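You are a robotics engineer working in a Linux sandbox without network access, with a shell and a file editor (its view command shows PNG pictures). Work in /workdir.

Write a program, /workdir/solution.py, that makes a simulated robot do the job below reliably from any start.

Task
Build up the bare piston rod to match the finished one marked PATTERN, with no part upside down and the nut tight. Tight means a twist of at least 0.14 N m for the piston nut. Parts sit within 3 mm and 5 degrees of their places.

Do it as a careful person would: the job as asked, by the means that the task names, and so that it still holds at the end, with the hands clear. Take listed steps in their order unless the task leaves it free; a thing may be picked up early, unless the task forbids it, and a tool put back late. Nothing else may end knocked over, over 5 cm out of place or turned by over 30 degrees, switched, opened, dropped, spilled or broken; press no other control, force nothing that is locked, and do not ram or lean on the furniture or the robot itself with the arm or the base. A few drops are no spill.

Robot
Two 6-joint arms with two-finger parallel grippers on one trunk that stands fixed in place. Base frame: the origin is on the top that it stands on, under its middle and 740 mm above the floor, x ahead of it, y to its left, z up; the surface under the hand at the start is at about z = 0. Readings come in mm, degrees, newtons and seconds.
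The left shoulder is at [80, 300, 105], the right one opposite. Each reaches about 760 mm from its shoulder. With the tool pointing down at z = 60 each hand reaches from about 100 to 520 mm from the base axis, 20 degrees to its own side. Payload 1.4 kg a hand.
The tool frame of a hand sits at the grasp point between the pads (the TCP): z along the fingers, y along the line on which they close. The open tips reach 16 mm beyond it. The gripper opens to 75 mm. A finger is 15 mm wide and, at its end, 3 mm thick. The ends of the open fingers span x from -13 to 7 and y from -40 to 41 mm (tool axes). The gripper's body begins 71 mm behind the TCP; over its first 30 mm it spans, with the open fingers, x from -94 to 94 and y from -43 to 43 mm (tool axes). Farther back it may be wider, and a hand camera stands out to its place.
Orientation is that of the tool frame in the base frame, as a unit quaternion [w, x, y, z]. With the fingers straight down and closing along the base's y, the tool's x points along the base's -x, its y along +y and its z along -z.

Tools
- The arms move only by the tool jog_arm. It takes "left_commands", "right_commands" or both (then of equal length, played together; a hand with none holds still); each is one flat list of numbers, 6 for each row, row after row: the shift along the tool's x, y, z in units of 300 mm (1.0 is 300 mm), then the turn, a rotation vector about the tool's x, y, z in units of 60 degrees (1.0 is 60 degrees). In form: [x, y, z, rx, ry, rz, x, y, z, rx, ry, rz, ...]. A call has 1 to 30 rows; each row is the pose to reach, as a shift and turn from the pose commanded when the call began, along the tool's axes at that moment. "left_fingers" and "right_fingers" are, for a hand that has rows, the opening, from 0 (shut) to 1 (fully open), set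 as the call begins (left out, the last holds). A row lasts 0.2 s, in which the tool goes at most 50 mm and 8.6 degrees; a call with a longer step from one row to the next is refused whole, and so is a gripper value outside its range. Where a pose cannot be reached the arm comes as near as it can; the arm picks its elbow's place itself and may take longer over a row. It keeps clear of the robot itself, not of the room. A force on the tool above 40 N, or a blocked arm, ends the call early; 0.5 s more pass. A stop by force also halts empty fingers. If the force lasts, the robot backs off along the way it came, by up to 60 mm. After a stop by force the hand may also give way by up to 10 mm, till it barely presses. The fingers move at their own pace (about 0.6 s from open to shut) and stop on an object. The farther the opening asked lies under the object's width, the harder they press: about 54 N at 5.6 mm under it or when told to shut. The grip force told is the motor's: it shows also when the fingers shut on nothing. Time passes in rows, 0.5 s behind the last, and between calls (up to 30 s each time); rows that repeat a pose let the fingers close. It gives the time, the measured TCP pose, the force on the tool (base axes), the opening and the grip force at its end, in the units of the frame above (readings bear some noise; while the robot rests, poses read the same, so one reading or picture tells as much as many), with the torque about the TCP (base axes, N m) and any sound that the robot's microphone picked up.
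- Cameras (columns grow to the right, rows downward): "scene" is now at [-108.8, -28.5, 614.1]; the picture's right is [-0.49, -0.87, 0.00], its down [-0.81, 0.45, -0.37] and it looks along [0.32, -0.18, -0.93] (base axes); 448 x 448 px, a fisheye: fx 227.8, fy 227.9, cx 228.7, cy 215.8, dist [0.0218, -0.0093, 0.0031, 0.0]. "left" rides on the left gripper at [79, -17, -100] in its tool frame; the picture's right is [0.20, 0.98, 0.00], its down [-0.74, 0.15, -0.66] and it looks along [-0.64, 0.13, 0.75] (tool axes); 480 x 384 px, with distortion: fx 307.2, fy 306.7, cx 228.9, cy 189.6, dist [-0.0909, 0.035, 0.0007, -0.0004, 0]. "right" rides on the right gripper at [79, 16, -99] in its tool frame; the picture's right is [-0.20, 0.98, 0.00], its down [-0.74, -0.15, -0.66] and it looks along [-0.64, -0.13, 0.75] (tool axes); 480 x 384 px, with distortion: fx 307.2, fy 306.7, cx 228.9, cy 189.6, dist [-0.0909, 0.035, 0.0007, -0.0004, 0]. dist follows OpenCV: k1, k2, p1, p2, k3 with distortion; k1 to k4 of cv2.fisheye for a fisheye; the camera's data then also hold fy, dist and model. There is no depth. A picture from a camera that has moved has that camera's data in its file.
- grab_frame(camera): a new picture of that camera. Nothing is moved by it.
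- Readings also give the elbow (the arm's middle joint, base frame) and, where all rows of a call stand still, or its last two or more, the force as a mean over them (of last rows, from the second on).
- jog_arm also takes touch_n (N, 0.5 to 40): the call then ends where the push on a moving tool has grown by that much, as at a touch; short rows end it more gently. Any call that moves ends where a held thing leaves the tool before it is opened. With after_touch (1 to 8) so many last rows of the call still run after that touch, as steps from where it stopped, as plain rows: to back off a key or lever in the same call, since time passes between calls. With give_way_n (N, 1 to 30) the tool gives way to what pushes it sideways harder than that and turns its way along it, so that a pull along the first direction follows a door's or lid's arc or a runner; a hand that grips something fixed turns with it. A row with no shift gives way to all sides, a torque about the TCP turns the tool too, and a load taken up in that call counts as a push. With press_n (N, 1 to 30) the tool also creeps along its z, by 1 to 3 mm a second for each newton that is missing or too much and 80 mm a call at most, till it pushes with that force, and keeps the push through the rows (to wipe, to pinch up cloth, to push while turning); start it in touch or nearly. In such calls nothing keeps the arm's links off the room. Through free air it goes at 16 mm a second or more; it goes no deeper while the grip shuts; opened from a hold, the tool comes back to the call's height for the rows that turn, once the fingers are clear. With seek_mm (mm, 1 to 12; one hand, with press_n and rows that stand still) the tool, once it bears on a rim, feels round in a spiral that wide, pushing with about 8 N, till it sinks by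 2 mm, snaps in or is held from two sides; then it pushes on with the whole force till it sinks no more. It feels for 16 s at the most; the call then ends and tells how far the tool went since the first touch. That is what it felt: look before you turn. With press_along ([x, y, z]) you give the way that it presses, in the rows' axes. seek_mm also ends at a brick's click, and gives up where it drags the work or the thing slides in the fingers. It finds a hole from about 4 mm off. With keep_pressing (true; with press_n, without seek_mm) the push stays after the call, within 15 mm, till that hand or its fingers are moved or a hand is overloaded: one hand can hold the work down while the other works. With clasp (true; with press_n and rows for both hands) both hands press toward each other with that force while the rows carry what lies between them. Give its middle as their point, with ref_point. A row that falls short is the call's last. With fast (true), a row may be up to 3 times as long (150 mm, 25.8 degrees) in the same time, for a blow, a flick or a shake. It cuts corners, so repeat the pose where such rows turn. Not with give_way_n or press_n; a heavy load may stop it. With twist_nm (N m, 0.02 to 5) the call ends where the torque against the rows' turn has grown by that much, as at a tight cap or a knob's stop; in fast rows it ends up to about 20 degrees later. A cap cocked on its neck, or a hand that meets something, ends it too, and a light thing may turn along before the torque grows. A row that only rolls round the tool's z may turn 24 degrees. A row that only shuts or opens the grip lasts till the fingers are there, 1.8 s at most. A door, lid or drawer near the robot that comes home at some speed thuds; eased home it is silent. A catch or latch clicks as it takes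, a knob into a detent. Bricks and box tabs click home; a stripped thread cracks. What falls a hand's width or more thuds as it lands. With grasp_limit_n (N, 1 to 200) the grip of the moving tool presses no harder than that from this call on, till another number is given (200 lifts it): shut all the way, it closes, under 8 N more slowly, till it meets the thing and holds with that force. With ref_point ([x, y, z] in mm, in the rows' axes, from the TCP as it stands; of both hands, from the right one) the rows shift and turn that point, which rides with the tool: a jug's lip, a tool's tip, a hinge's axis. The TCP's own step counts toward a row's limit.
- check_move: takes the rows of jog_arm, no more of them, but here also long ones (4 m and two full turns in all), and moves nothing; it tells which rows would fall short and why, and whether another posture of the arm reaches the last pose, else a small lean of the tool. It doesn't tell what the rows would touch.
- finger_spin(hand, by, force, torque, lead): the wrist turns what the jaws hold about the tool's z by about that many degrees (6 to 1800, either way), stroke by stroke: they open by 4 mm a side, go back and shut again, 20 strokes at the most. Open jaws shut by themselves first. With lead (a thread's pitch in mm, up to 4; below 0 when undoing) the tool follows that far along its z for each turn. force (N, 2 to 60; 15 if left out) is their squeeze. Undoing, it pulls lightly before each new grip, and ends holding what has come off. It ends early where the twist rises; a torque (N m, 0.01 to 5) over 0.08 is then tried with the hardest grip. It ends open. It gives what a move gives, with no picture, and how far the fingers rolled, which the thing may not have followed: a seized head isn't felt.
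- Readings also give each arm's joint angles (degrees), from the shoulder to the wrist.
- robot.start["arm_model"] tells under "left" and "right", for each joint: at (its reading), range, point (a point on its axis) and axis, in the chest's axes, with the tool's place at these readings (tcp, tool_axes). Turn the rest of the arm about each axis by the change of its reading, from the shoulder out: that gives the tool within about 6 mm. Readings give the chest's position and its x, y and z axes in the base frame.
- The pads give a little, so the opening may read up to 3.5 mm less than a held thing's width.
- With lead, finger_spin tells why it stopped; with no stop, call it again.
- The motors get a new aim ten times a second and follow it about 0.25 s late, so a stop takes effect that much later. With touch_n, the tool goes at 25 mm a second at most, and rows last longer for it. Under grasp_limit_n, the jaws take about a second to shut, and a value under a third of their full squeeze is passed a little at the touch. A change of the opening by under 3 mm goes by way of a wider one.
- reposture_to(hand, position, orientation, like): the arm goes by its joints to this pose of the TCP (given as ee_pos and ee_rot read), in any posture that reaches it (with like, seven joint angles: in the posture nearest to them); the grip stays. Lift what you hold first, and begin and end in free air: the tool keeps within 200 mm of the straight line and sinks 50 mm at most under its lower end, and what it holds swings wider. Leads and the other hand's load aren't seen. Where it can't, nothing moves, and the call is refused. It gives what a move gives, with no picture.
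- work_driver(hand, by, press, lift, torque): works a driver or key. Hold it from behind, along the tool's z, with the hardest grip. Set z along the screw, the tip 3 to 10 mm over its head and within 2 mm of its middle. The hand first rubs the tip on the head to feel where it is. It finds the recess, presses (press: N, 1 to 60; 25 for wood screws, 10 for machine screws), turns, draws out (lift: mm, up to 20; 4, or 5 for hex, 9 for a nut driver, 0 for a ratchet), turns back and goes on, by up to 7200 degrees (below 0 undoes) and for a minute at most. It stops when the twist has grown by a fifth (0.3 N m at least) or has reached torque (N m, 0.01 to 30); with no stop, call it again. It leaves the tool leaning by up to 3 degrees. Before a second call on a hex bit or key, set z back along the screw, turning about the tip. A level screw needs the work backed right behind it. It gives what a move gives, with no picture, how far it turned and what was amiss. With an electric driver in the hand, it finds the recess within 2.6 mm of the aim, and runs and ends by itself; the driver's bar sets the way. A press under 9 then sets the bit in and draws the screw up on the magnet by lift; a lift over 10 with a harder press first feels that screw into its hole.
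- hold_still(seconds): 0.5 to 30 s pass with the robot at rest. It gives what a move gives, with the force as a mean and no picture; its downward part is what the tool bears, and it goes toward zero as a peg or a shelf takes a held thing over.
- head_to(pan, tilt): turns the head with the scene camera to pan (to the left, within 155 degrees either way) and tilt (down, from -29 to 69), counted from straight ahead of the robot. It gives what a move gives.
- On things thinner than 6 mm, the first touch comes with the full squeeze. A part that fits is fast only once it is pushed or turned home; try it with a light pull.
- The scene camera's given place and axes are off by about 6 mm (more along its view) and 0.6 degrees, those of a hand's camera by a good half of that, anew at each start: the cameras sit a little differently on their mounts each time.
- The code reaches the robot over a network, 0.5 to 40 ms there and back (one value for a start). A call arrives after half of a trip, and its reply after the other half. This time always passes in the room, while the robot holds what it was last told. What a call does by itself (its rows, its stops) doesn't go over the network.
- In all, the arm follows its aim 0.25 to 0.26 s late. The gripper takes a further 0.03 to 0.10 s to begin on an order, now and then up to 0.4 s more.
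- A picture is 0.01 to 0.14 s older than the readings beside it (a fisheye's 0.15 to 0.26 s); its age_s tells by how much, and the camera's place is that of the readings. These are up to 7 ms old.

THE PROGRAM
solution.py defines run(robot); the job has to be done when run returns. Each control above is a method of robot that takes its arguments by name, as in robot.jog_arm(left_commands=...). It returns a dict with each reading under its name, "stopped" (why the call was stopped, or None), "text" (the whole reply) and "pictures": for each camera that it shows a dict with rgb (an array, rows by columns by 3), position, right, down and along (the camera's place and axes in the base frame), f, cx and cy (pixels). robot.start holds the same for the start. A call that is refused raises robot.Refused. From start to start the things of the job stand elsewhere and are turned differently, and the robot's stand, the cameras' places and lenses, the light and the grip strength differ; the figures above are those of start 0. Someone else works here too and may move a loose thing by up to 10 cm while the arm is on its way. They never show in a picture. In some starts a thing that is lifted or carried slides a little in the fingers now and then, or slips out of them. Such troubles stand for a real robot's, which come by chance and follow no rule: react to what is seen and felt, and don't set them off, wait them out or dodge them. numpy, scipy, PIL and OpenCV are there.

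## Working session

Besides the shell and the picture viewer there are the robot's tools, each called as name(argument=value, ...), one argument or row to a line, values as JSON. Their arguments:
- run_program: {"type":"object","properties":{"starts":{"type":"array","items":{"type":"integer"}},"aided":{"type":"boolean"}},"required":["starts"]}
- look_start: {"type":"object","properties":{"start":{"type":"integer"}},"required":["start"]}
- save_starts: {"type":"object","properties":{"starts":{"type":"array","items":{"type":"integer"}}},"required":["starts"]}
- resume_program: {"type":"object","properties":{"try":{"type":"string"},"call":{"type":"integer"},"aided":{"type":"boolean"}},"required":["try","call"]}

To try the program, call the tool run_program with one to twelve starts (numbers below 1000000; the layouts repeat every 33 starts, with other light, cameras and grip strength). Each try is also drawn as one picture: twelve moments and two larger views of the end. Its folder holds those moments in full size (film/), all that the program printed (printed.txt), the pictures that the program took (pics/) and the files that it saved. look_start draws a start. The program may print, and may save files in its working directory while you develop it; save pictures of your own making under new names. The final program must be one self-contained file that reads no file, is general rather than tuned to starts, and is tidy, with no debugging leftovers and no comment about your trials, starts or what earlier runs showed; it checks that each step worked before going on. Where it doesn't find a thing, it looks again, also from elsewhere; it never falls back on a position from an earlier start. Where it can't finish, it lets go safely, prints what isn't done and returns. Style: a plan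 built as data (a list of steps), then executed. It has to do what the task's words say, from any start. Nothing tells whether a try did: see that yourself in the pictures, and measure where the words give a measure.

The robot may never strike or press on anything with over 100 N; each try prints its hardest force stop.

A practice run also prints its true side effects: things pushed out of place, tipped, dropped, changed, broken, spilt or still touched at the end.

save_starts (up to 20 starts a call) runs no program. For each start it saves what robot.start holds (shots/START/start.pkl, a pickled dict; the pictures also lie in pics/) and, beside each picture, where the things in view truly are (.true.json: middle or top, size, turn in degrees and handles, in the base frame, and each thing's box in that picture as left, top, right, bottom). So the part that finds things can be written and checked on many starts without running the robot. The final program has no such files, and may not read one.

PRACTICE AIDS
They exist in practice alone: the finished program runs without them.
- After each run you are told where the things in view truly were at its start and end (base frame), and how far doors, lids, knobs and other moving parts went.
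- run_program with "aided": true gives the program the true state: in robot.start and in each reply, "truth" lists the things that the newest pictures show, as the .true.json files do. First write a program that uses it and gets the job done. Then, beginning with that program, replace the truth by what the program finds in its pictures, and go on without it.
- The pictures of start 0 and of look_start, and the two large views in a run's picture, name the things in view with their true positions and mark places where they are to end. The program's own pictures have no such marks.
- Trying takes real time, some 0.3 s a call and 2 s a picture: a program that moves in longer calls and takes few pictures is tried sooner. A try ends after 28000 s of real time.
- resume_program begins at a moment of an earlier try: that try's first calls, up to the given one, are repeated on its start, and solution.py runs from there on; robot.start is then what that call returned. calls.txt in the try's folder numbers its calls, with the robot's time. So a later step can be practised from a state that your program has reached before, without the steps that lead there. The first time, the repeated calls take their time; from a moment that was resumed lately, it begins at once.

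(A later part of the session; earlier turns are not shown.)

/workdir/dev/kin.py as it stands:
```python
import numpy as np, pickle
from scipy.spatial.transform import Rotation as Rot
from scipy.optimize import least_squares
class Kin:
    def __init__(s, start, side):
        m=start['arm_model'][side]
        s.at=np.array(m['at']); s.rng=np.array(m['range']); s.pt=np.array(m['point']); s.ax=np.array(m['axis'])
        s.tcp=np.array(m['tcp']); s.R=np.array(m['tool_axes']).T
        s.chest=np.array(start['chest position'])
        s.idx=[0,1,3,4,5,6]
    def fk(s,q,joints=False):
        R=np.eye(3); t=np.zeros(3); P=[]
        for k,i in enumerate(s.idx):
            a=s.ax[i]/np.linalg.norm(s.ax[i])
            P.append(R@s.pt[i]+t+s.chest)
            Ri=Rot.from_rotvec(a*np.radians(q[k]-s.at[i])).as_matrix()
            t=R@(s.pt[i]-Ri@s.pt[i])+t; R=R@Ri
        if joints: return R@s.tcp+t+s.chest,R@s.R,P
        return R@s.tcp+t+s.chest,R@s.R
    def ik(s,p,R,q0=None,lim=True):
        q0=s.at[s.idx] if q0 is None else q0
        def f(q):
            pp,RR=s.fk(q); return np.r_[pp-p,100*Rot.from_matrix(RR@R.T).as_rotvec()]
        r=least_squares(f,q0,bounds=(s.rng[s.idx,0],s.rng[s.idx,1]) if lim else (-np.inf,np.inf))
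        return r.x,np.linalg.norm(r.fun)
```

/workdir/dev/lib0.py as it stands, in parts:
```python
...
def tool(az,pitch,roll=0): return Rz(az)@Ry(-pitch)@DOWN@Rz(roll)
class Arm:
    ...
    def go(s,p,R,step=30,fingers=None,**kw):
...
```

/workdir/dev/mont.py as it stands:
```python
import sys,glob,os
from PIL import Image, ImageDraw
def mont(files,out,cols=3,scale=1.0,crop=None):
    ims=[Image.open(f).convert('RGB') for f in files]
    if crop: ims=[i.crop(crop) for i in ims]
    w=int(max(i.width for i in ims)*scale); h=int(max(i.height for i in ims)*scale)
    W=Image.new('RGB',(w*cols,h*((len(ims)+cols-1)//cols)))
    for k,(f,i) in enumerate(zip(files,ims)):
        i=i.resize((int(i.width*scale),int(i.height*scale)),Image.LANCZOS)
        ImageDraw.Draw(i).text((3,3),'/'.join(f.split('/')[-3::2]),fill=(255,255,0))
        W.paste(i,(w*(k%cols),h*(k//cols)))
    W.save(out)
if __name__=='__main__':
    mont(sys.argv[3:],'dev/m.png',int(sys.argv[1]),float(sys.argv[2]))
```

View /workdir/dev/m.png

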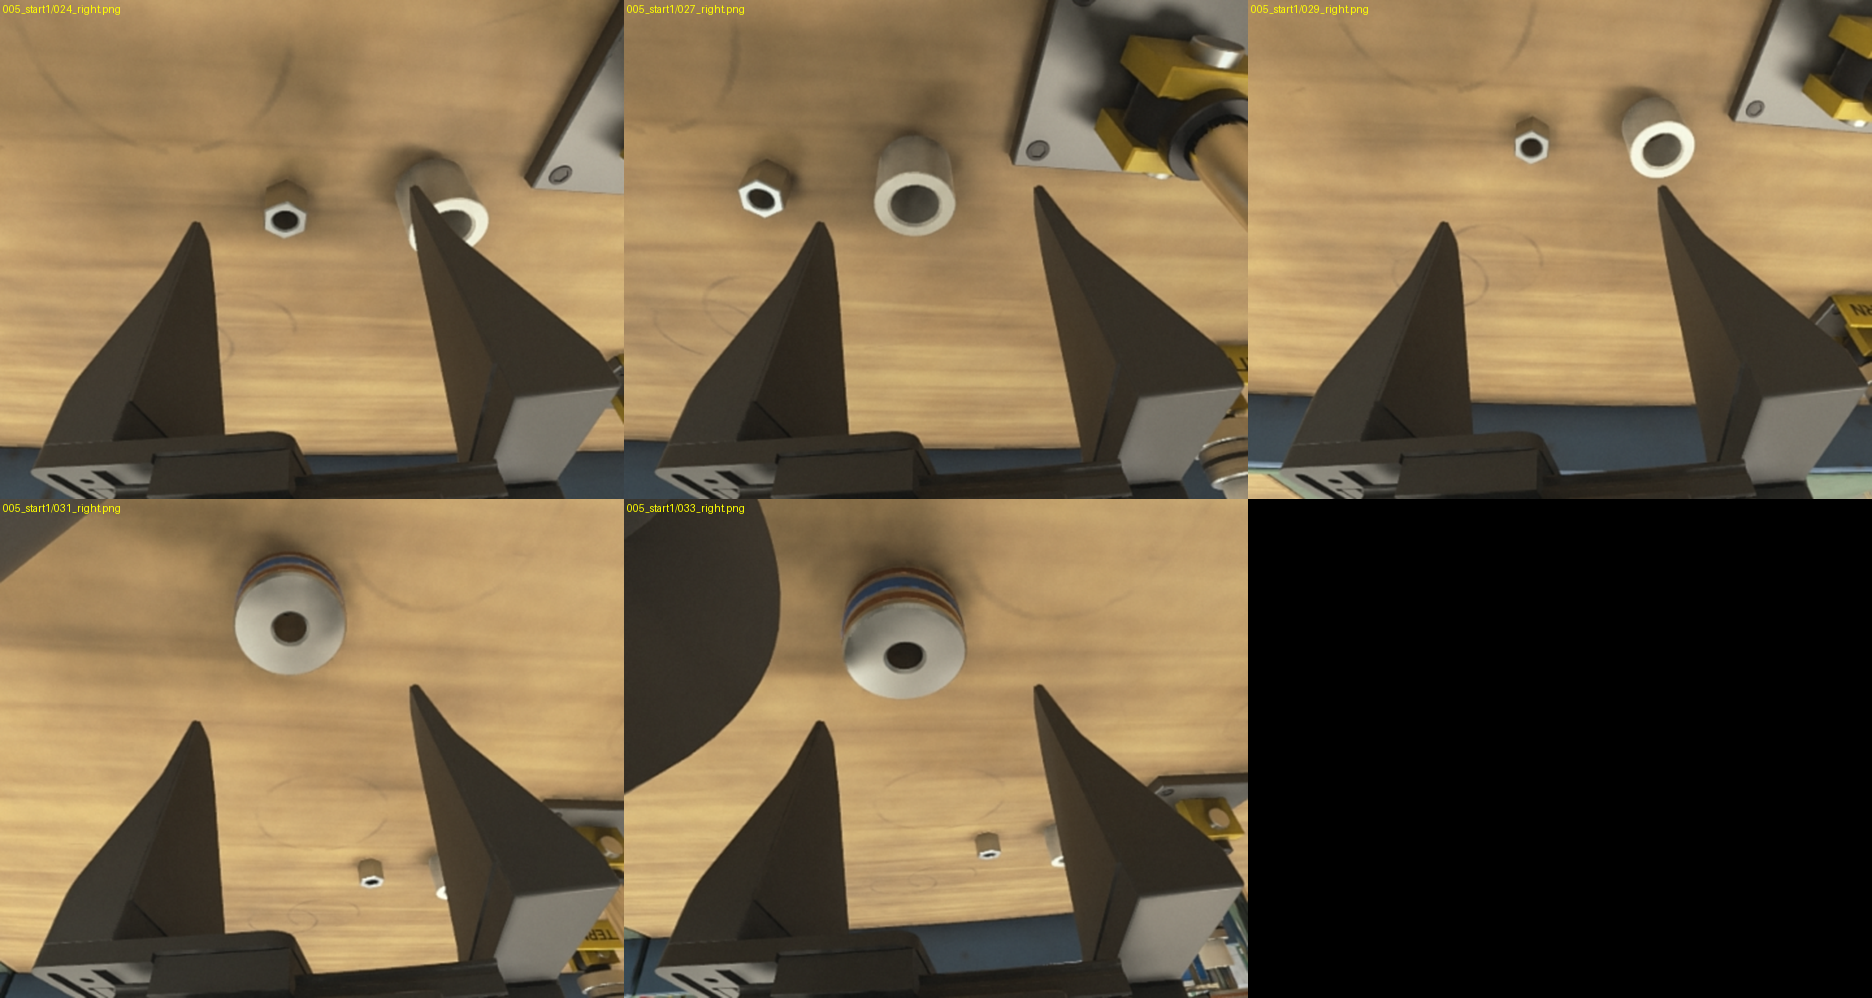

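View /workdir/dev/z.png

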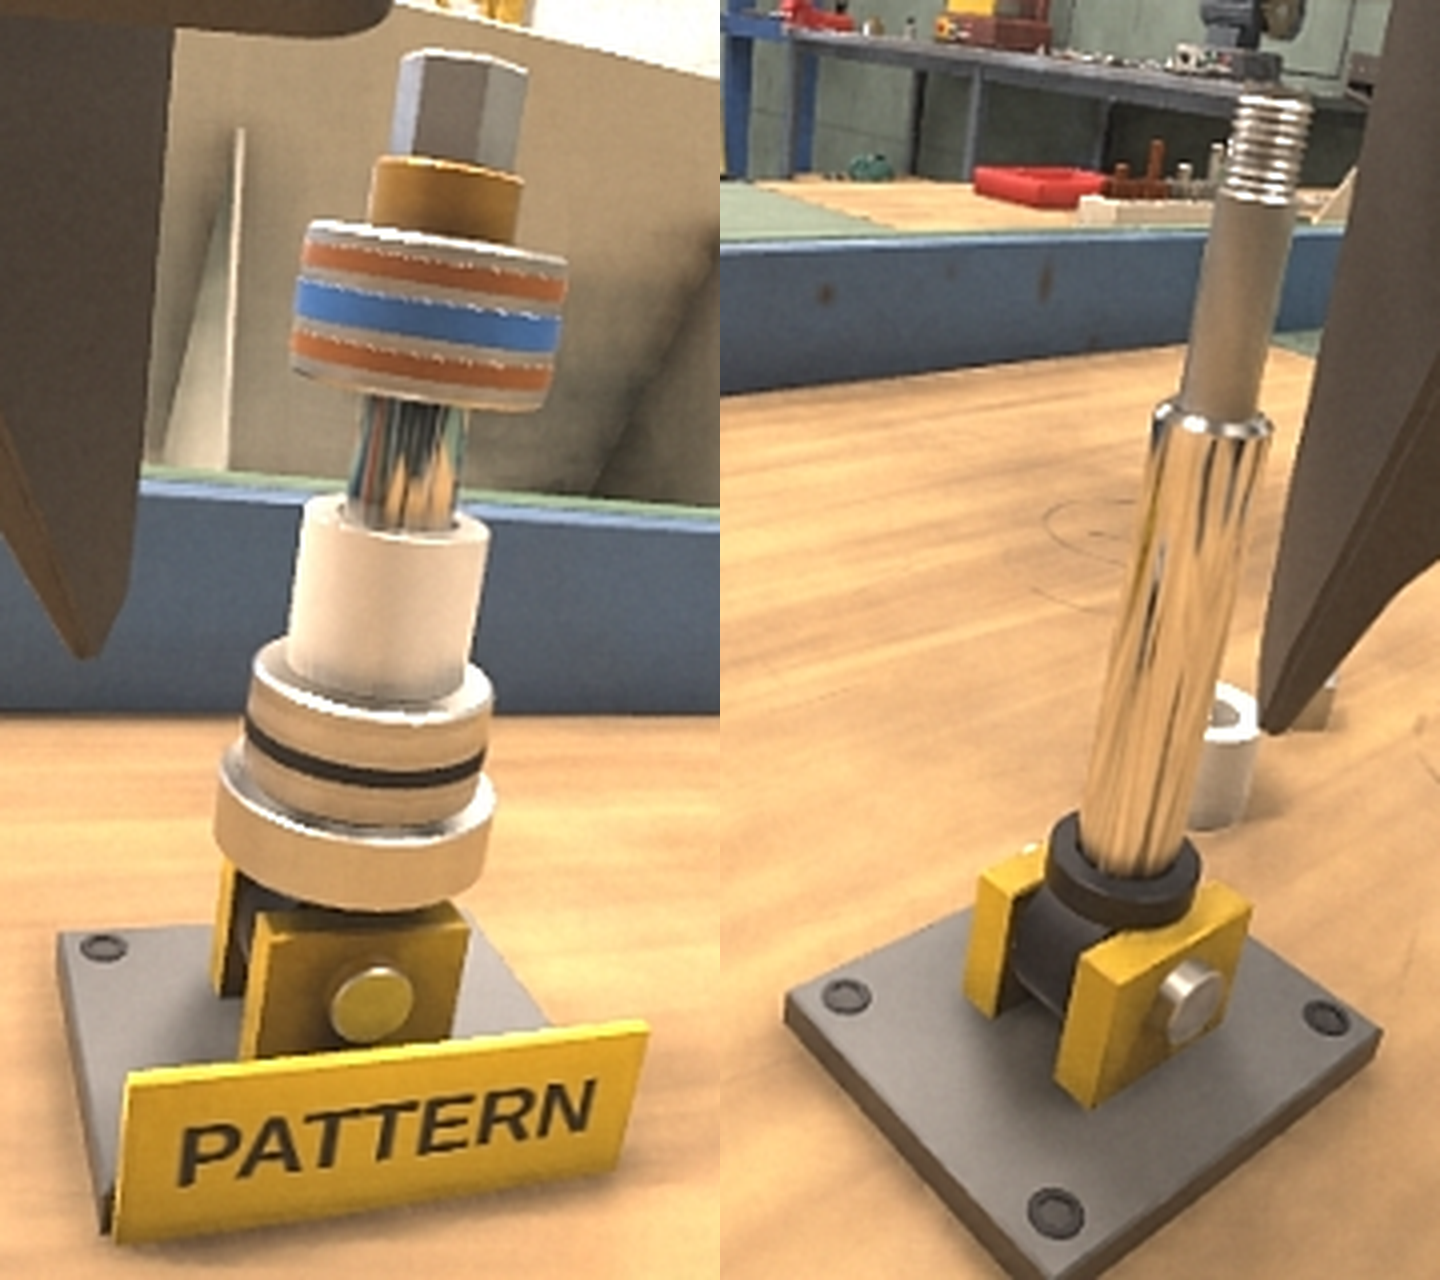

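```bash
cd /workdir; cat >> dev/lib0.py <<'EOF'
LOG=[]
def snap(robot,cam,r,tag=''):
    g=robot.grab_frame(camera=cam)
    LOG.append(dict(tag=tag,cam=cam,pic=g['pictures'][cam],truth=g.get('truth'),r={k:v for k,v in r.items() if k not in('pictures','text')}))
    return g['pictures'][cam]
def save(robot):
    pickle.dump(dict(start=robot.start,log=LOG),open('log.pkl','wb'))
CAM={'left':np.array([79,-17,-100.]),'right':np.array([79,16,-99.])}
def view(side,target,az,pitch,dist,roll=0):
    R=tool(az,pitch,roll); al=np.array([-0.64,0.13 if side=='left' else -0.13,0.75]); up=-np.array([-0.74,0.15 if side=='left' else -0.15,-0.66])
    d=al+0.15*up
    return np.array(target,float)-R@(CAM[side]+dist*d),R
EOF
cat dev/lib0.py > solution.py; cat >> solution.py <<'EOF'
def run(robot):
    rod=np.array([322,12,0.])
    A={s:Arm(robot,s) for s in('left','right')}
    for side,sg in(('left',-1),('right',1)):
        a=A[side]
        a.go([330,-sg*280,190],tool(sg*20,25))
        for az,p,z,d in [(45,25,70,300),(45,35,90,290),(45,45,110,290),(45,45,150,290),(20,35,90,290),(10,30,70,300),(70,35,90,290),(90,40,90,290),(70,45,130,250),(45,30,60,220),(45,40,90,230),(45,50,160,220),(45,20,40,260),(25,15,20,260)]:
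            P,R=view(side,rod+[0,0,z],sg*az,p,d)
            r=a.go(P,R); snap(robot,side,r)
        r=a.go([330,-sg*200,190],tool(sg*20,25),fingers=0.5); snap(robot,side,r,'half')
        r=a.go([330,-sg*280,190],tool(sg*20,15),fingers=0.0); snap(robot,side,r,'shut')
        r=a.go([330,-sg*280,190],tool(sg*20,25),fingers=1.0)
    L,R_=A['left'],A['right']
    r=L.go([380,150,260],tool(0,45))
    for p in ([380,-120,270],):
        r=R_.go(p,tool(90,50)); snap(robot,'right',r,'hand')
        r=R_.go([330,-90,270],tool(90,50)); snap(robot,'right',r,'hand')
        r=L.go([380,150,260],tool(-90,50)); snap(robot,'right',r,'hand'); snap(robot,'scene',r,'hand')
    save(robot)
EOF
python3 - <<'EOF'
import sys; sys.path.insert(0,'/workdir/dev')
from lib0 import *
from kin import *
d=pickle.load(open('/workdir/shots/1/start.pkl','rb'))
rod=np.array([322,12,0.])
for side,sg in(('left',-1),('right',1)):
    k=Kin(d,side)
    for az,p,z,dd in [(45,25,70,300),(45,35,90,290),(45,45,110,290),(45,45,150,290),(20,35,90,290),(10,30,70,300),(70,35,90,290),(90,40,90,290),(70,45,130,250),(45,30,60,220),(45,40,90,230),(45,50,160,220),(45,20,40,260),(25,15,20,260)]:
        P,R=view(side,rod+[0,0,z],sg*az,p,dd); print(P,np.linalg.norm((P-rod)[:2]).round(),(P+R@CAM[side]),k.ik(P,R))
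EOF
```

```text
[213.9  98.5 176.5] 138.0 [121.4 167.  233.8] (array([ 53.6, -16.2, 107.5,  64. ,  93.6,   7.8]), np.float64(3.867335020111491e-13))
[209.6 104.4 167.1] 146.0 [111.2 178.7 203.7] (array([ 54.9, -27.4, 119.7,  53.1,  95.7,   8.2]), np.float64(1.9537659653611606e-13))
[201.7 112.3 160.8] 157.0 [100.1 189.8 175.6] (array([ 57.4, -39.5, 131. ,  44.2,  98.8,   8.9]), np.float64(2.373434935086297e-13))
[201.7 112.3 200.8] 157.0 [100.1 189.8 215.6] (array([ 57.4, -36.9, 120.7,  51.9,  98.8,   8.9]), np.float64(1.4528236418470674e-13))
[181.1  48.2 167.1] 146.0 [ 60.5  74.  203.7] (array([ 74.2, -12.6, 108.5,  61.8, 117.7,  48.6]), np.float64(4.562816334966463e-14))
[175.2  22.4 164.1] 147.0 [ 55.6  26.2 211.2] (array([ 75.2,  -1.9,  98.1,  70.2, 117. ,  62. ]), np.float64(6.749419677890977e-13))
[259.1 143.2 167.1] 146.0 [201.4 252.1 203.7] (array([ 29.4, -21.7, 115.5,  58.2,  68.1, -35.1]), np.float64(1.9072739795061357e-11))
[307.8 163.  154.2] 152.0 [290.8 287.8 180. ] (array([ 14.4,  -6.7, 107. ,  67.9,  51.5, -71.5]), np.float64(7.304546220204526e-13))
[272.7 118.6 171.7] 117.0 [213.4 231.7 186.6] (array([ 28.6, -23.6, 119.9,  46.8,  62.1, -31.9]), np.float64(1.8068545521472077e-13))
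[263.7  60.9 116.5] 76.0 [168.  132.6 163.6] (array([ 50.3,  -8.5, 116.7,  41.9,  92.6,   4.6]), np.float64(3.389642328132658e-13))
[250.1  73.  135.6] 94.0 [149.9 149.2 161.4] (array([ 51.6, -21.4, 125.8,  35.8,  94.3,   5.1]), np.float64(9.671543447001375e-14))
[253.3  71.3 187.1] 91.0 [151.2 149.3 190.9] (array([ 52.1, -28.3, 123.4,  35.1,  95.4,   4.6]), np.float64(2.318119074187833e-13))
[246.2  72.4 133.4] 97.0 [157.5 137.  200.4] (array([ 51. ,  -4.1, 106.5,  57.7,  92. ,   5.6]), np.float64(1.7303690939670001e-12))
[237.8  39.2 121.5] 88.0 [138.   67.  197.6] (array([55.7,  5.7, 98.5, 62.8, 97.6, 29.9]), np.float64(9.557966005277547e-12))
[212.9 -74.1 177.4] 139.0 [ 121.4 -143.   233.8] (array([ 57.2, -11.9, 104.1,  63.4,  95.1,  11.1]), np.float64(4.333362478157588e-12))
[208.5 -80.1 167.9] 146.0 [ 111.2 -154.7  203.7] (array([ 59.1, -22.9, 117. ,  51.7,  98. ,  11.6]), np.float64(1.9788048170027359e-13))
[200.5 -88.1 161.5] 157.0 [ 100.1 -165.8  175.6] (array([ 62.2, -34.5, 128.8,  41.9, 102.1,  12.3]), np.float64(2.4674149406886613e-13))
[200.5 -88.1 201.5] 157.0 [ 100.1 -165.8  215.6] (array([ 62.2, -32.3, 118.6,  50. , 102.1,  12.3]), np.float64(1.213135924427702e-13))
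[180.2 -23.5 167.9] 146.0 [ 60.5 -50.  203.7] (array([ 75.8,  -7.2, 103.8,  61.9, 118.3,  50.4]), np.float64(9.67823344552893e-14))
[174.5   2.5 165. ] 148.0 [ 55.6  -2.2 211.2] (array([ 76.6,   3.6,  92.2,  71.2, 117.3,  63.4]), np.float64(8.387496370822315e-13))
[ 258.  -119.4  167.9] 146.0 [ 201.4 -228.1  203.7] (array([ 35.1, -19.6, 114.2,  55.5,  70.8, -29.8]), np.float64(4.113043939649695e-13))
[ 306.8 -139.6  154.9] 152.0 [ 290.8 -263.8  180. ] (array([ 19.5,  -6.5, 106.9,  64. ,  52.7, -65.2]), np.float64(2.327433069534538e-13))
[271.5 -94.9 172.4] 118.0 [ 213.4 -207.7  186.6] (array([ 34.2, -21.6, 118.9,  43.6,  65.6, -27. ]), np.float64(3.5220343732698447e-13))
[262.7 -36.5 117.3] 77.0 [ 168.  -108.6  163.6] (array([ 53.6,  -4.4, 112.8,  41.8,  94.3,   7.4]), np.float64(2.41003025765019e-13))
[249.  -48.7 136.3] 95.0 [ 149.9 -125.2  161.4] (array([ 55.5, -16.9, 122.6,  34.8,  96.7,   8. ]), np.float64(2.548659611844399e-13))
[252.1 -47.1 187.8] 92.0 [ 151.2 -125.3  190.9] (array([ 56.3, -23.8, 120.7,  33.6,  98.6,   7.3]), np.float64(5.5079623344224286e-14))
[245.2 -47.9 134.4] 97.0 [ 157.5 -113.   200.4] (array([ 54.1,   0.1, 102.2,  57.9,  93.1,   8.6]), np.float64(1.846460025856845e-13))
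[237.1 -14.4 122.4] 89.0 [138.  -43.  197.6] (array([58.2, 10.3, 93. , 64.1, 98.2, 32.3]), np.float64(2.7789327301552203e-13))
```

```bash
cd /workdir; sed -i 's/(20,35,90,290),(10,30,70,300)/(20,35,90,245),(10,30,70,240)/' solution.py
```

```text
(no output)
```

run_program(
  starts=[1],
  aided=true,
)

```text
start 1: the program ran to its end; ended at 54 s after 76 calls; force stops 0; side effects: none; picture: runs/006_start1/film.png
truly, at the start (base frame, mm): cylinder gland middle [379.0, 230.0, 18.0], turned -77.0 degrees; stop tube middle [380.0, -68.0, 15.0], turned 16.0 degrees; banded piston middle [155.0, -223.0, 13.0], turned -26.0 degrees; cushion ring middle [300.0, 234.0, 6.0], turned -172.0 degrees; piston nut middle [390.0, -137.0, 9.0], turned -91.0 degrees
truly, at the end (base frame, mm): cylinder gland middle [379.0, 230.0, 18.0], turned -77.0 degrees; stop tube middle [380.0, -68.0, 15.0], turned 16.0 degrees; banded piston middle [155.0, -223.0, 13.0], turned -26.0 degrees; cushion ring middle [300.0, 234.0, 6.0], turned -172.0 degrees
 [68.5, -3.7, 0.0, 104.6, 54.3, 115.7, 42.6] pics []
right go [227.8   5.3 136.7] -> [227.6   7.3 136.5] rot err [-0.  -0.1 -0.1] None F [-1.3, -2.4, -1.6] [67.7, 6.4, 0.0, 96.1, 60.4, 115.1, 54.0] pics []
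right go [ 258.  -119.4  167.9] -> [ 258.2 -119.3  165.2] rot err [ 0.3  0.  -0.3] None F [1.5, 0.3, 0.4] [34.9, -19.8, 0.0, 115.1, 54.6, 70.6, -29.6] pics []
right go [ 306.8 -139.6  154.9] -> [ 306.8 -141.2  154.7] rot err [-0.4  0.4  0.1] None F [-2.2, 0.5, -1.4] [19.3, -6.1, 0.0, 106.5, 64.7, 52.9, -65.6] pics []
right go [271.5 -94.9 172.4] -> [271.7 -93.7 173.6] rot err [0.4 0.2 0.5] None F [1.3, 0.8, 0.9] [34.1, -21.4, 0.0, 118.7, 43.6, 64.9, -27.2] pics []
right go [262.7 -36.5 117.3] -> [266.3 -37.2 117.4] rot err [ 0.1 -0.7  0. ] None F [-0.9, -1.1, -1.4] [53.1, -4.5, 0.0, 113.2, 41.0, 94.4, 6.8] pics []
right go [249.  -48.7 136.3] -> [247.  -49.1 136.3] rot err [-0.1  0.4 -0.1] None F [0.1, 0.2, -0.4] [55.6, -16.9, 0.0, 122.4, 35.4, 96.6, 8.4] pics []
right go [252.1 -47.1 187.8] -> [250.  -48.  185.8] rot err [-0.1  0.3 -0.2] None F [-0.3, -0.8, -1.6] [56.5, -24.1, 0.0, 121.2, 33.9, 98.8, 7.8] pics []
right go [245.2 -47.9 134.4] -> [248.7 -45.9 135.7] rot err [-0.1 -0.5 -0.2] None F [-1.5, -2.4, -1.4] [54.0, 0.7, 0.0, 101.5, 57.8, 93.5, 8.5] pics []
right go [237.1 -14.4 122.4] -> [234.7 -14.5 122.7] rot err [0.1 0.3 0.3] None F [-0.9, -2.3, -0.8] [58.5, 10.1, 0.0, 93.3, 64.1, 97.9, 32.2] pics []
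right go [ 330. -200.  190.] -> [ 332.1 -201.8  189.6] rot err [-0.1 -0.1 -0.4] None F [-2.0, -0.3, -1.5] [19.9, -8.1, 0.0, 98.2, 65.0, 90.2, 0.3] pics []
right go [ 330. -280.  190.] -> [ 327.6 -278.2  190.7] rot err [ 0.3 -0.2  0.1] None F [-1.0, 0.7, -2.3] [4.4, -3.2, 0.0, 91.9, 76.6, 85.7, -15.2] pics []
right go [ 330. -280.  190.] -> [ 329.7 -280.6  190.4] rot err [-0.1  0.5 -0.3] None F [2.8, 1.2, 1.5] [2.2, -11.0, 0.0, 100.2, 67.4, 82.8, -16.0] pics []
left go [380. 150. 260.] -> [381.1 146.2 261.3] rot err [ 0.   0.1 -0.6] None F [-3.4, 1.9, -2.9] [33.1, -4.2, 0.0, 85.0, 59.2, 112.4, 24.3] pics []
right go [ 380. -120.  270.] -> [ 378.2 -119.8  267.8] rot err [-0.1 -0.4  0.2] None F [-2.2, 0.5, -2.7] [14.4, 14.1, 0.0, 61.6, 87.8, 42.4, -68.7] pics []
right go [330. -90. 270.] -> [329.3 -91.  273.1] rot err [-0.1  0.2  0.5] None F [3.4, 0.1, 2.3] [22.1, 3.7, 0.0, 73.4, 79.4, 44.5, -58.4] pics []
left go [380. 150. 260.] -> [381.5 152.2 259.4] rot err [ 0.  -0.9  2.8] None F [3.5, -0.3, 1.4] [8.9, 11.2, 0.0, 67.3, 87.0, 41.6, -72.2] pics []
```

```bash
cd /workdir; ls runs/006_start1; python3 dev/mont.py 4 1.0 $(ls runs/006_start1/pics/*_left.png | tail -16)
```

```text
calls.txt
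film
film.png
log.pkl
pics
printed.txt
solution.py
```

View /workdir/dev/m.png

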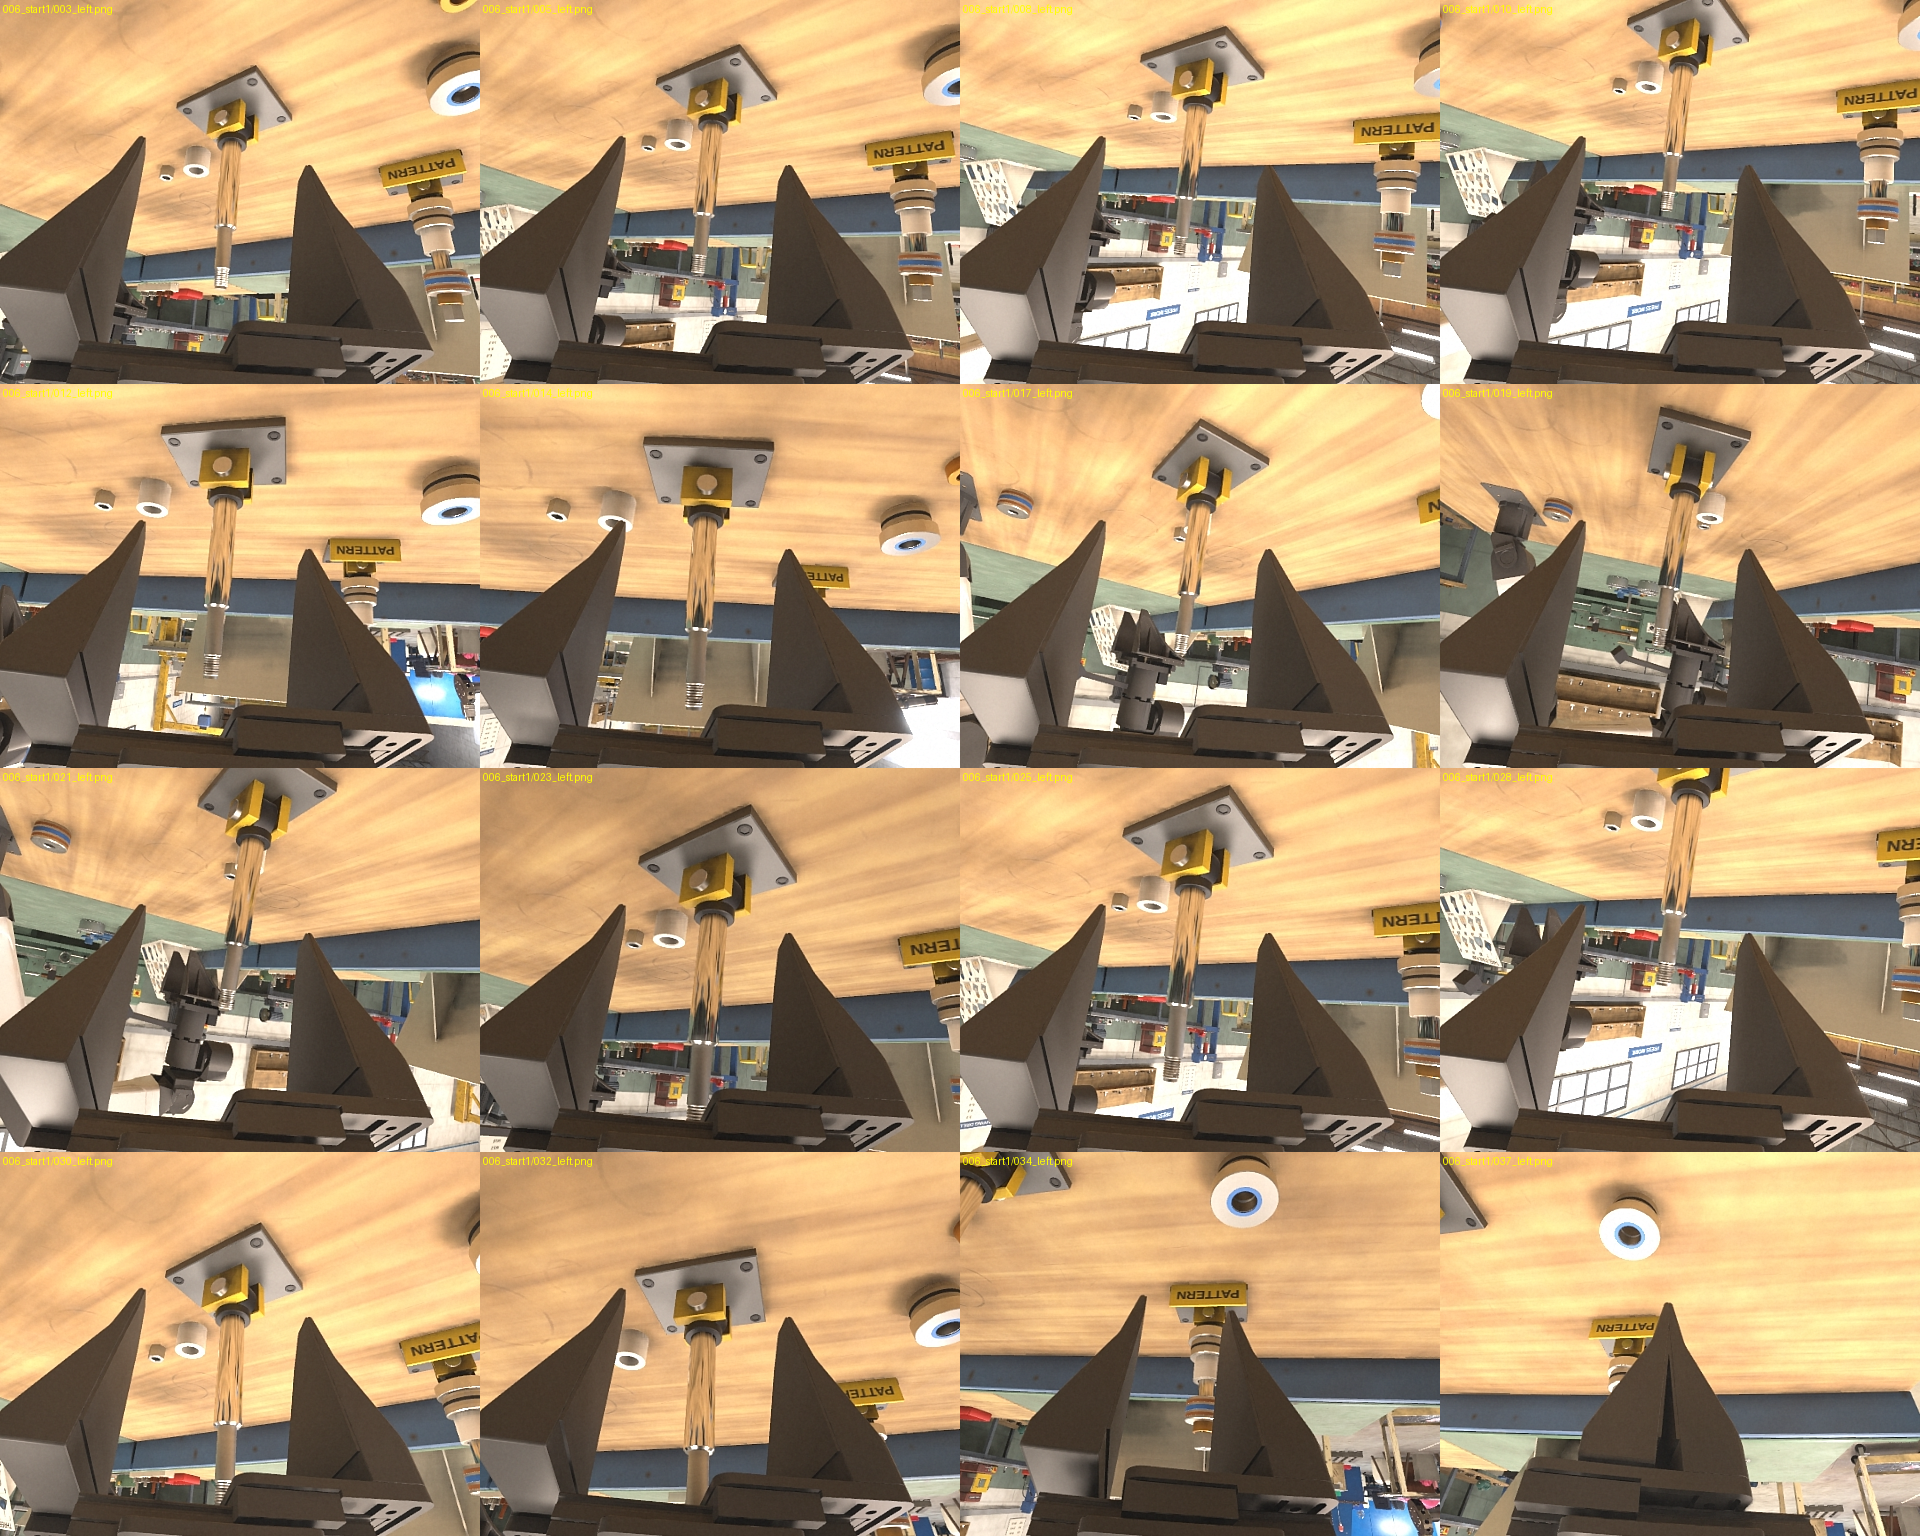

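```bash
cd /workdir; python3 -c "
from PIL import Image
import glob
f=sorted(glob.glob('runs/006_start1/pics/*_right.png'))[-3:]
W=Image.new('RGB',(1920,768))
for i,g in enumerate(f[1:]): W.paste(Image.open(g).rotate(180).resize((960,768),Image.LANCZOS),(960*i,0))
W.save('dev/z.png')"
```

```text
(no output)
```

View /workdir/dev/z.png

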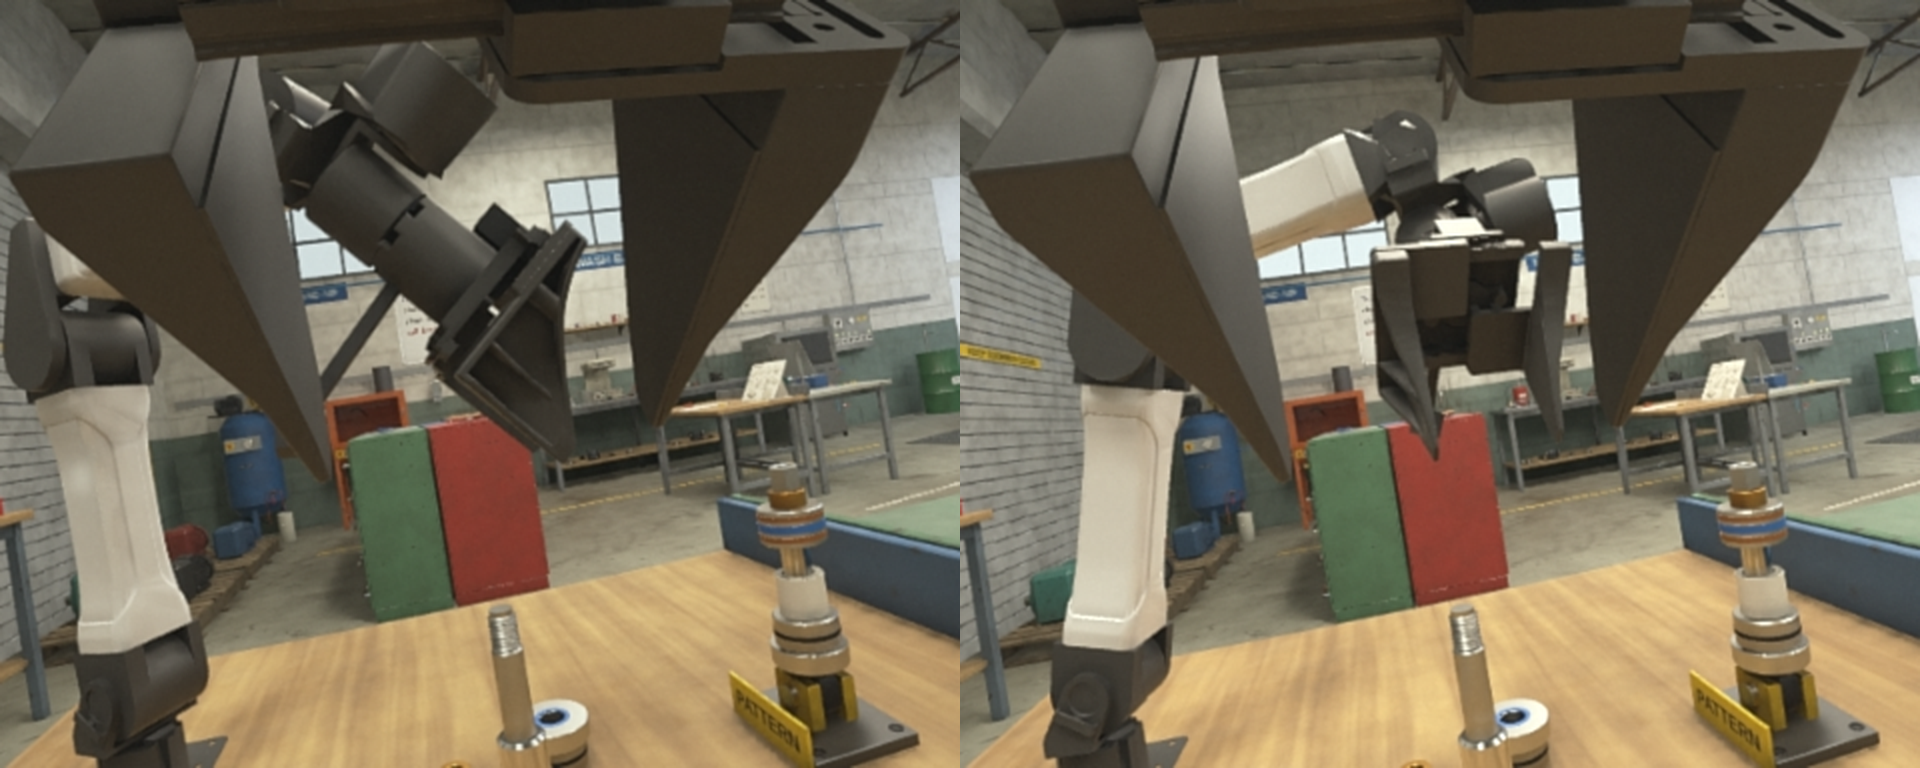

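```bash
cd /workdir; python3 -c "
from PIL import Image, ImageDraw
W=Image.new('RGB',(1920,1000))
for i,(g,b) in enumerate([('runs/006_start1/pics/023_left.png',(140,20,332,220)),('runs/006_start1/pics/019_left.png',(160,10,352,210))]):
    im=Image.open(g).crop(b).resize((960,1000),Image.BICUBIC); d=ImageDraw.Draw(im)
    for x in range(b[0],b[2],20): d.line([((x-b[0]+.5)*5,0),((x-b[0]+.5)*5,12)],fill='blue'); d.text(((x-b[0])*5+5,10),str(x),fill='blue')
    for y in range(b[1],b[3],20): d.line([(0,(y-b[1]+.5)*5),(12,(y-b[1]+.5)*5)],fill='blue'); d.text((14,(y-b[1])*5),str(y),fill='blue')
    W.paste(im,(960*i,0))
W.save('dev/z.png')"
```

```text
(no output)
```

View /workdir/dev/z.png

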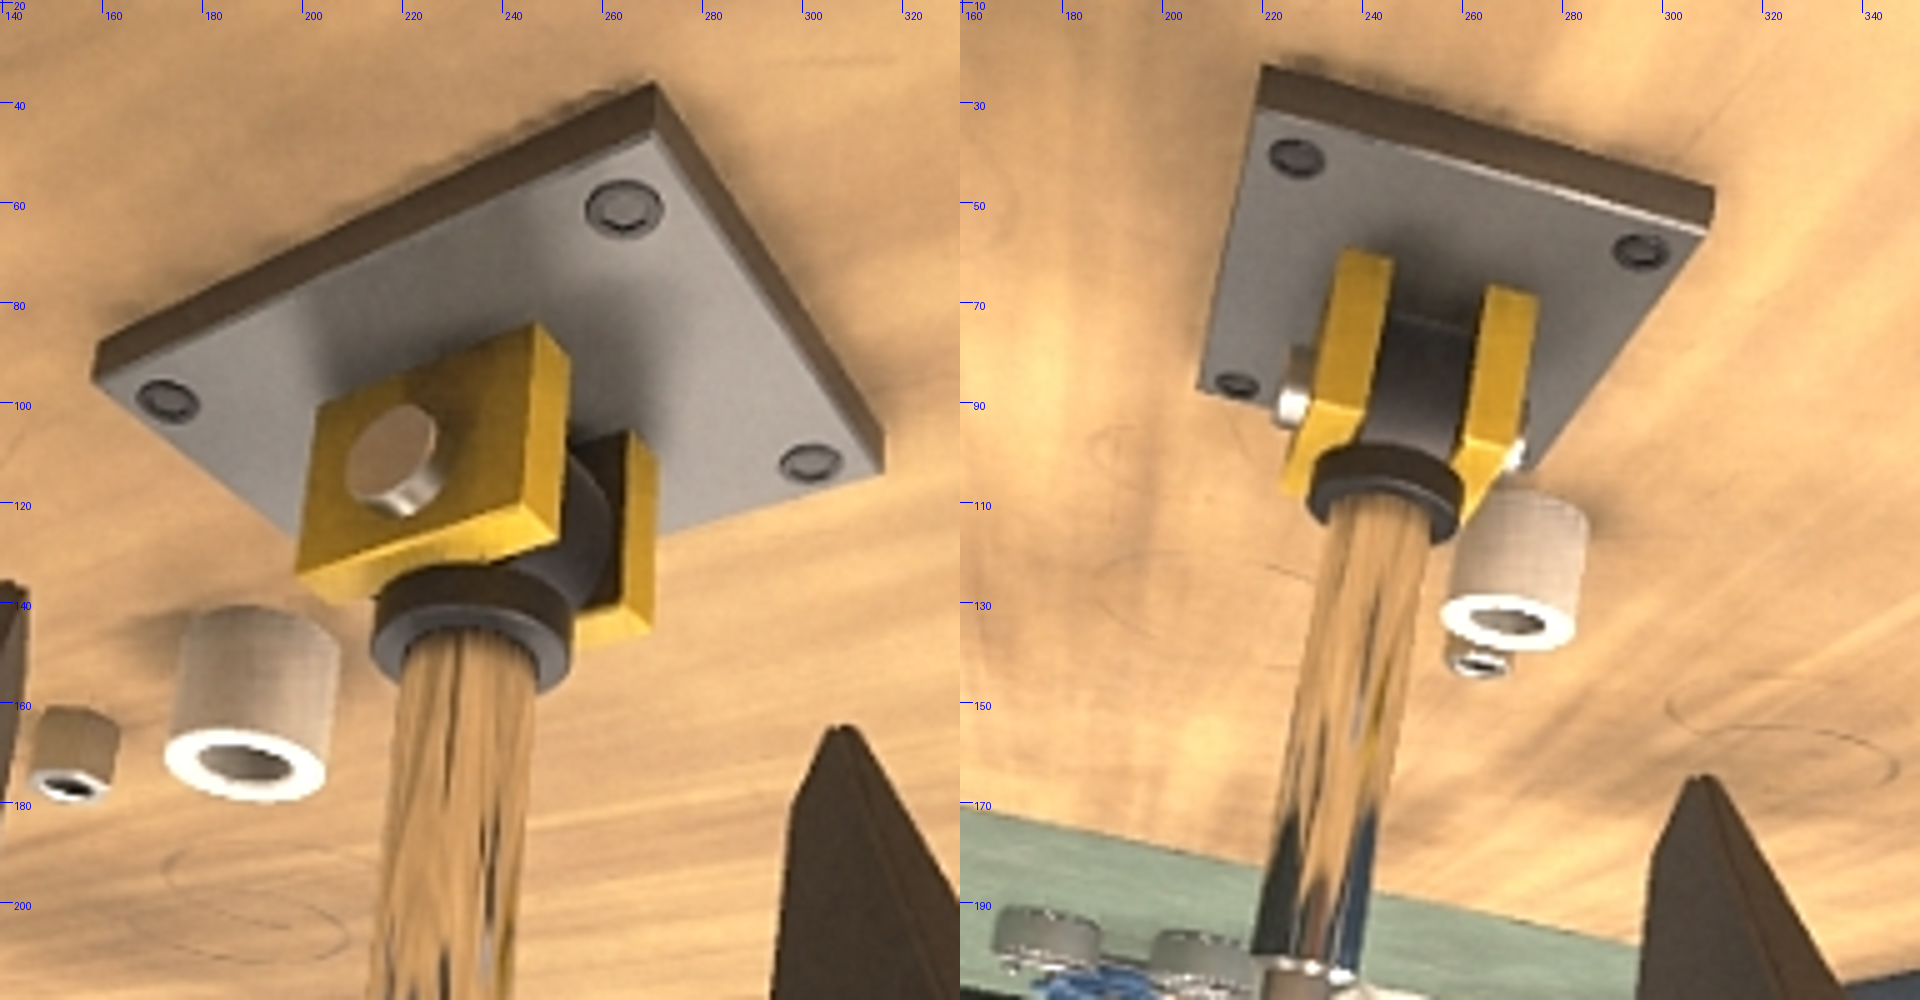

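```bash
cd /workdir; cat > dev/geo.py <<'EOF'
import numpy as np, cv2
from scipy.spatial.transform import Rotation as Rot
from scipy.ndimage import map_coordinates
def unit(v):
    v=np.asarray(v,float); return v/np.maximum(np.linalg.norm(v,axis=-1,keepdims=True),1e-12)
def frame(R=np.eye(3),p=(0,0,0)):
    T=np.eye(4); T[:3,:3]=R; T[:3,3]=p; return T
def inv(T): return frame(T[:3,:3].T,-T[:3,:3].T@T[:3,3])
def apply(T,P): return np.asarray(P,float)@T[:3,:3].T+T[:3,3]
def twist(x): return frame(Rot.from_rotvec(x[3:6],degrees=True).as_matrix(),x[:3])
def untwist(T): return np.r_[T[:3,3],Rot.from_matrix(T[:3,:3]).as_rotvec(degrees=True)]
class View:
    def __init__(s,pic):
        s.pic=pic; s.rgb=pic['rgb']; s.h,s.w=s.rgb.shape[:2]
        R=np.array([pic['right'],pic['down'],pic['along']],float).T
        s.T=frame(Rot.from_matrix(R).as_matrix(),pic['position'])
        s.f=np.array([pic['f'],pic.get('fy',pic['f'])]); s.c=np.array([pic['cx'],pic['cy']])
        s.k=np.array(pic['dist'],float); s.fish=pic['model']=='fisheye'
    def project(s,P):
        P=np.asarray(P,float); k=s.k
        if s.fish:
            r=np.maximum(np.hypot(P[...,0],P[...,1]),1e-9); t=np.arctan2(r,P[...,2]); t2=t*t
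            return P[...,:2]*(t*(1+t2*(k[0]+t2*(k[1]+t2*(k[2]+t2*k[3]))))/r)[...,None]*s.f+s.c
        z=np.maximum(P[...,2],1e-3); x=P[...,0]/z; y=P[...,1]/z; r2=x*x+y*y
        g=1+r2*(k[0]+r2*(k[1]+r2*k[4]))
        return np.stack([x*g+2*k[2]*x*y+k[3]*(r2+2*x*x),y*g+k[2]*(r2+2*y*y)+2*k[3]*x*y],-1)*s.f+s.c
    def rays(s,uv):
        uv=np.asarray(uv,float); K=np.array([[s.f[0],0,s.c[0]],[0,s.f[1],s.c[1]],[0,0,1]])
        u=(cv2.fisheye.undistortPoints if s.fish else cv2.undistortPoints)(uv.reshape(-1,1,2),K,s.k).reshape(-1,2)
        return unit(np.c_[u,np.ones(len(u))]).reshape(uv.shape[:-1]+(3,))
EOF
cat > dev/t2.py <<'EOF'
import sys; sys.path.insert(0,'dev')
from geo import *; from lib0 import *
from scipy.optimize import least_squares
D=pickle.load(open('runs/006_start1/log.pkl','rb'))['log']
V=[View(D[9]['pic']),View(D[7]['pic'])]
def pts(d):
    a,b,t,ba,bb,c1,c2,e,h=d
    A=[((-a,b,t),(650,130)),((-a,-b,t),(92,378)),((a,b,t),(884,472)),((-a,b,0),(655,82)),((-a,-b,0),(98,342)),((a,b,0),(885,437)),((-ba,bb,t),(624,209)),((-ba,-bb,t),(167,402)),((ba,bb,t),(812,463)),
    ((-c2,e,t),(536,322)),((-c2,-e,t),(318,407)),((-c1,e,t),(570,358)),((-c2,e,h),(523,500)),((-c2,-e,h),(296,573)),((-c1,e,h),(559,540)),((c1,e,t),(632,430)),((c2,e,t),(658,460)),((c1,e,h),(621,605)),((c2,e,h),(654,632))]
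    B=[((-a,b,t),(1257,107)),((a,b,t),(1707,233)),((-a,-b,t),(1197,388)),((-a,b,0),(1262,63)),((a,b,0),(1715,187)),((-ba,bb,t),(1297,158)),((ba,bb,t),(1640,252)),((-ba,-bb,t),(1237,385)),((-c2,e,t),(1338,247)),((-c1,e,t),(1392,257)),((-c2,e,h),(1311,401)),((-c1,e,h),(1366,410)),((c1,e,t),(1487,284)),((c2,e,t),(1537,295)),((c1,e,h),(1464,439)),((c2,e,h),(1515,449))]
    return [(np.array([p for p,_ in A]),np.array([q for _,q in A])/5+[139.5,19.5]),(np.array([p for p,_ in B]),(np.array([q for _,q in B])-[960,0])/5+[159.5,9.5])]
def f(x):
    r=[(x[1]-45)*10]
    for i,(P,uv) in enumerate(pts(x[:9])):
        r+=list((V[i].project(apply(inv(V[i].T)@twist(x[9+6*i:15+6*i]),P))-uv).ravel())
    return np.array(r)
r=least_squares(f,np.r_[35,45,6,27,37,10,18,20,40,[320,10,0,0,0,0]*2])
print(r.x[:9],r.x[9:15],r.x[15:],np.std(r.fun))
EOF
python3 dev/t2.py
```

```text
[36.1 45.   8.2 28.  37.   8.4 17.1 17.9 37.2] [319.7  18.7  27.6  -2.4  -2.   -0. ] [332.3  40.7  23.5  -0.3  -2.5  -0.7] 0.5026884989940662
```

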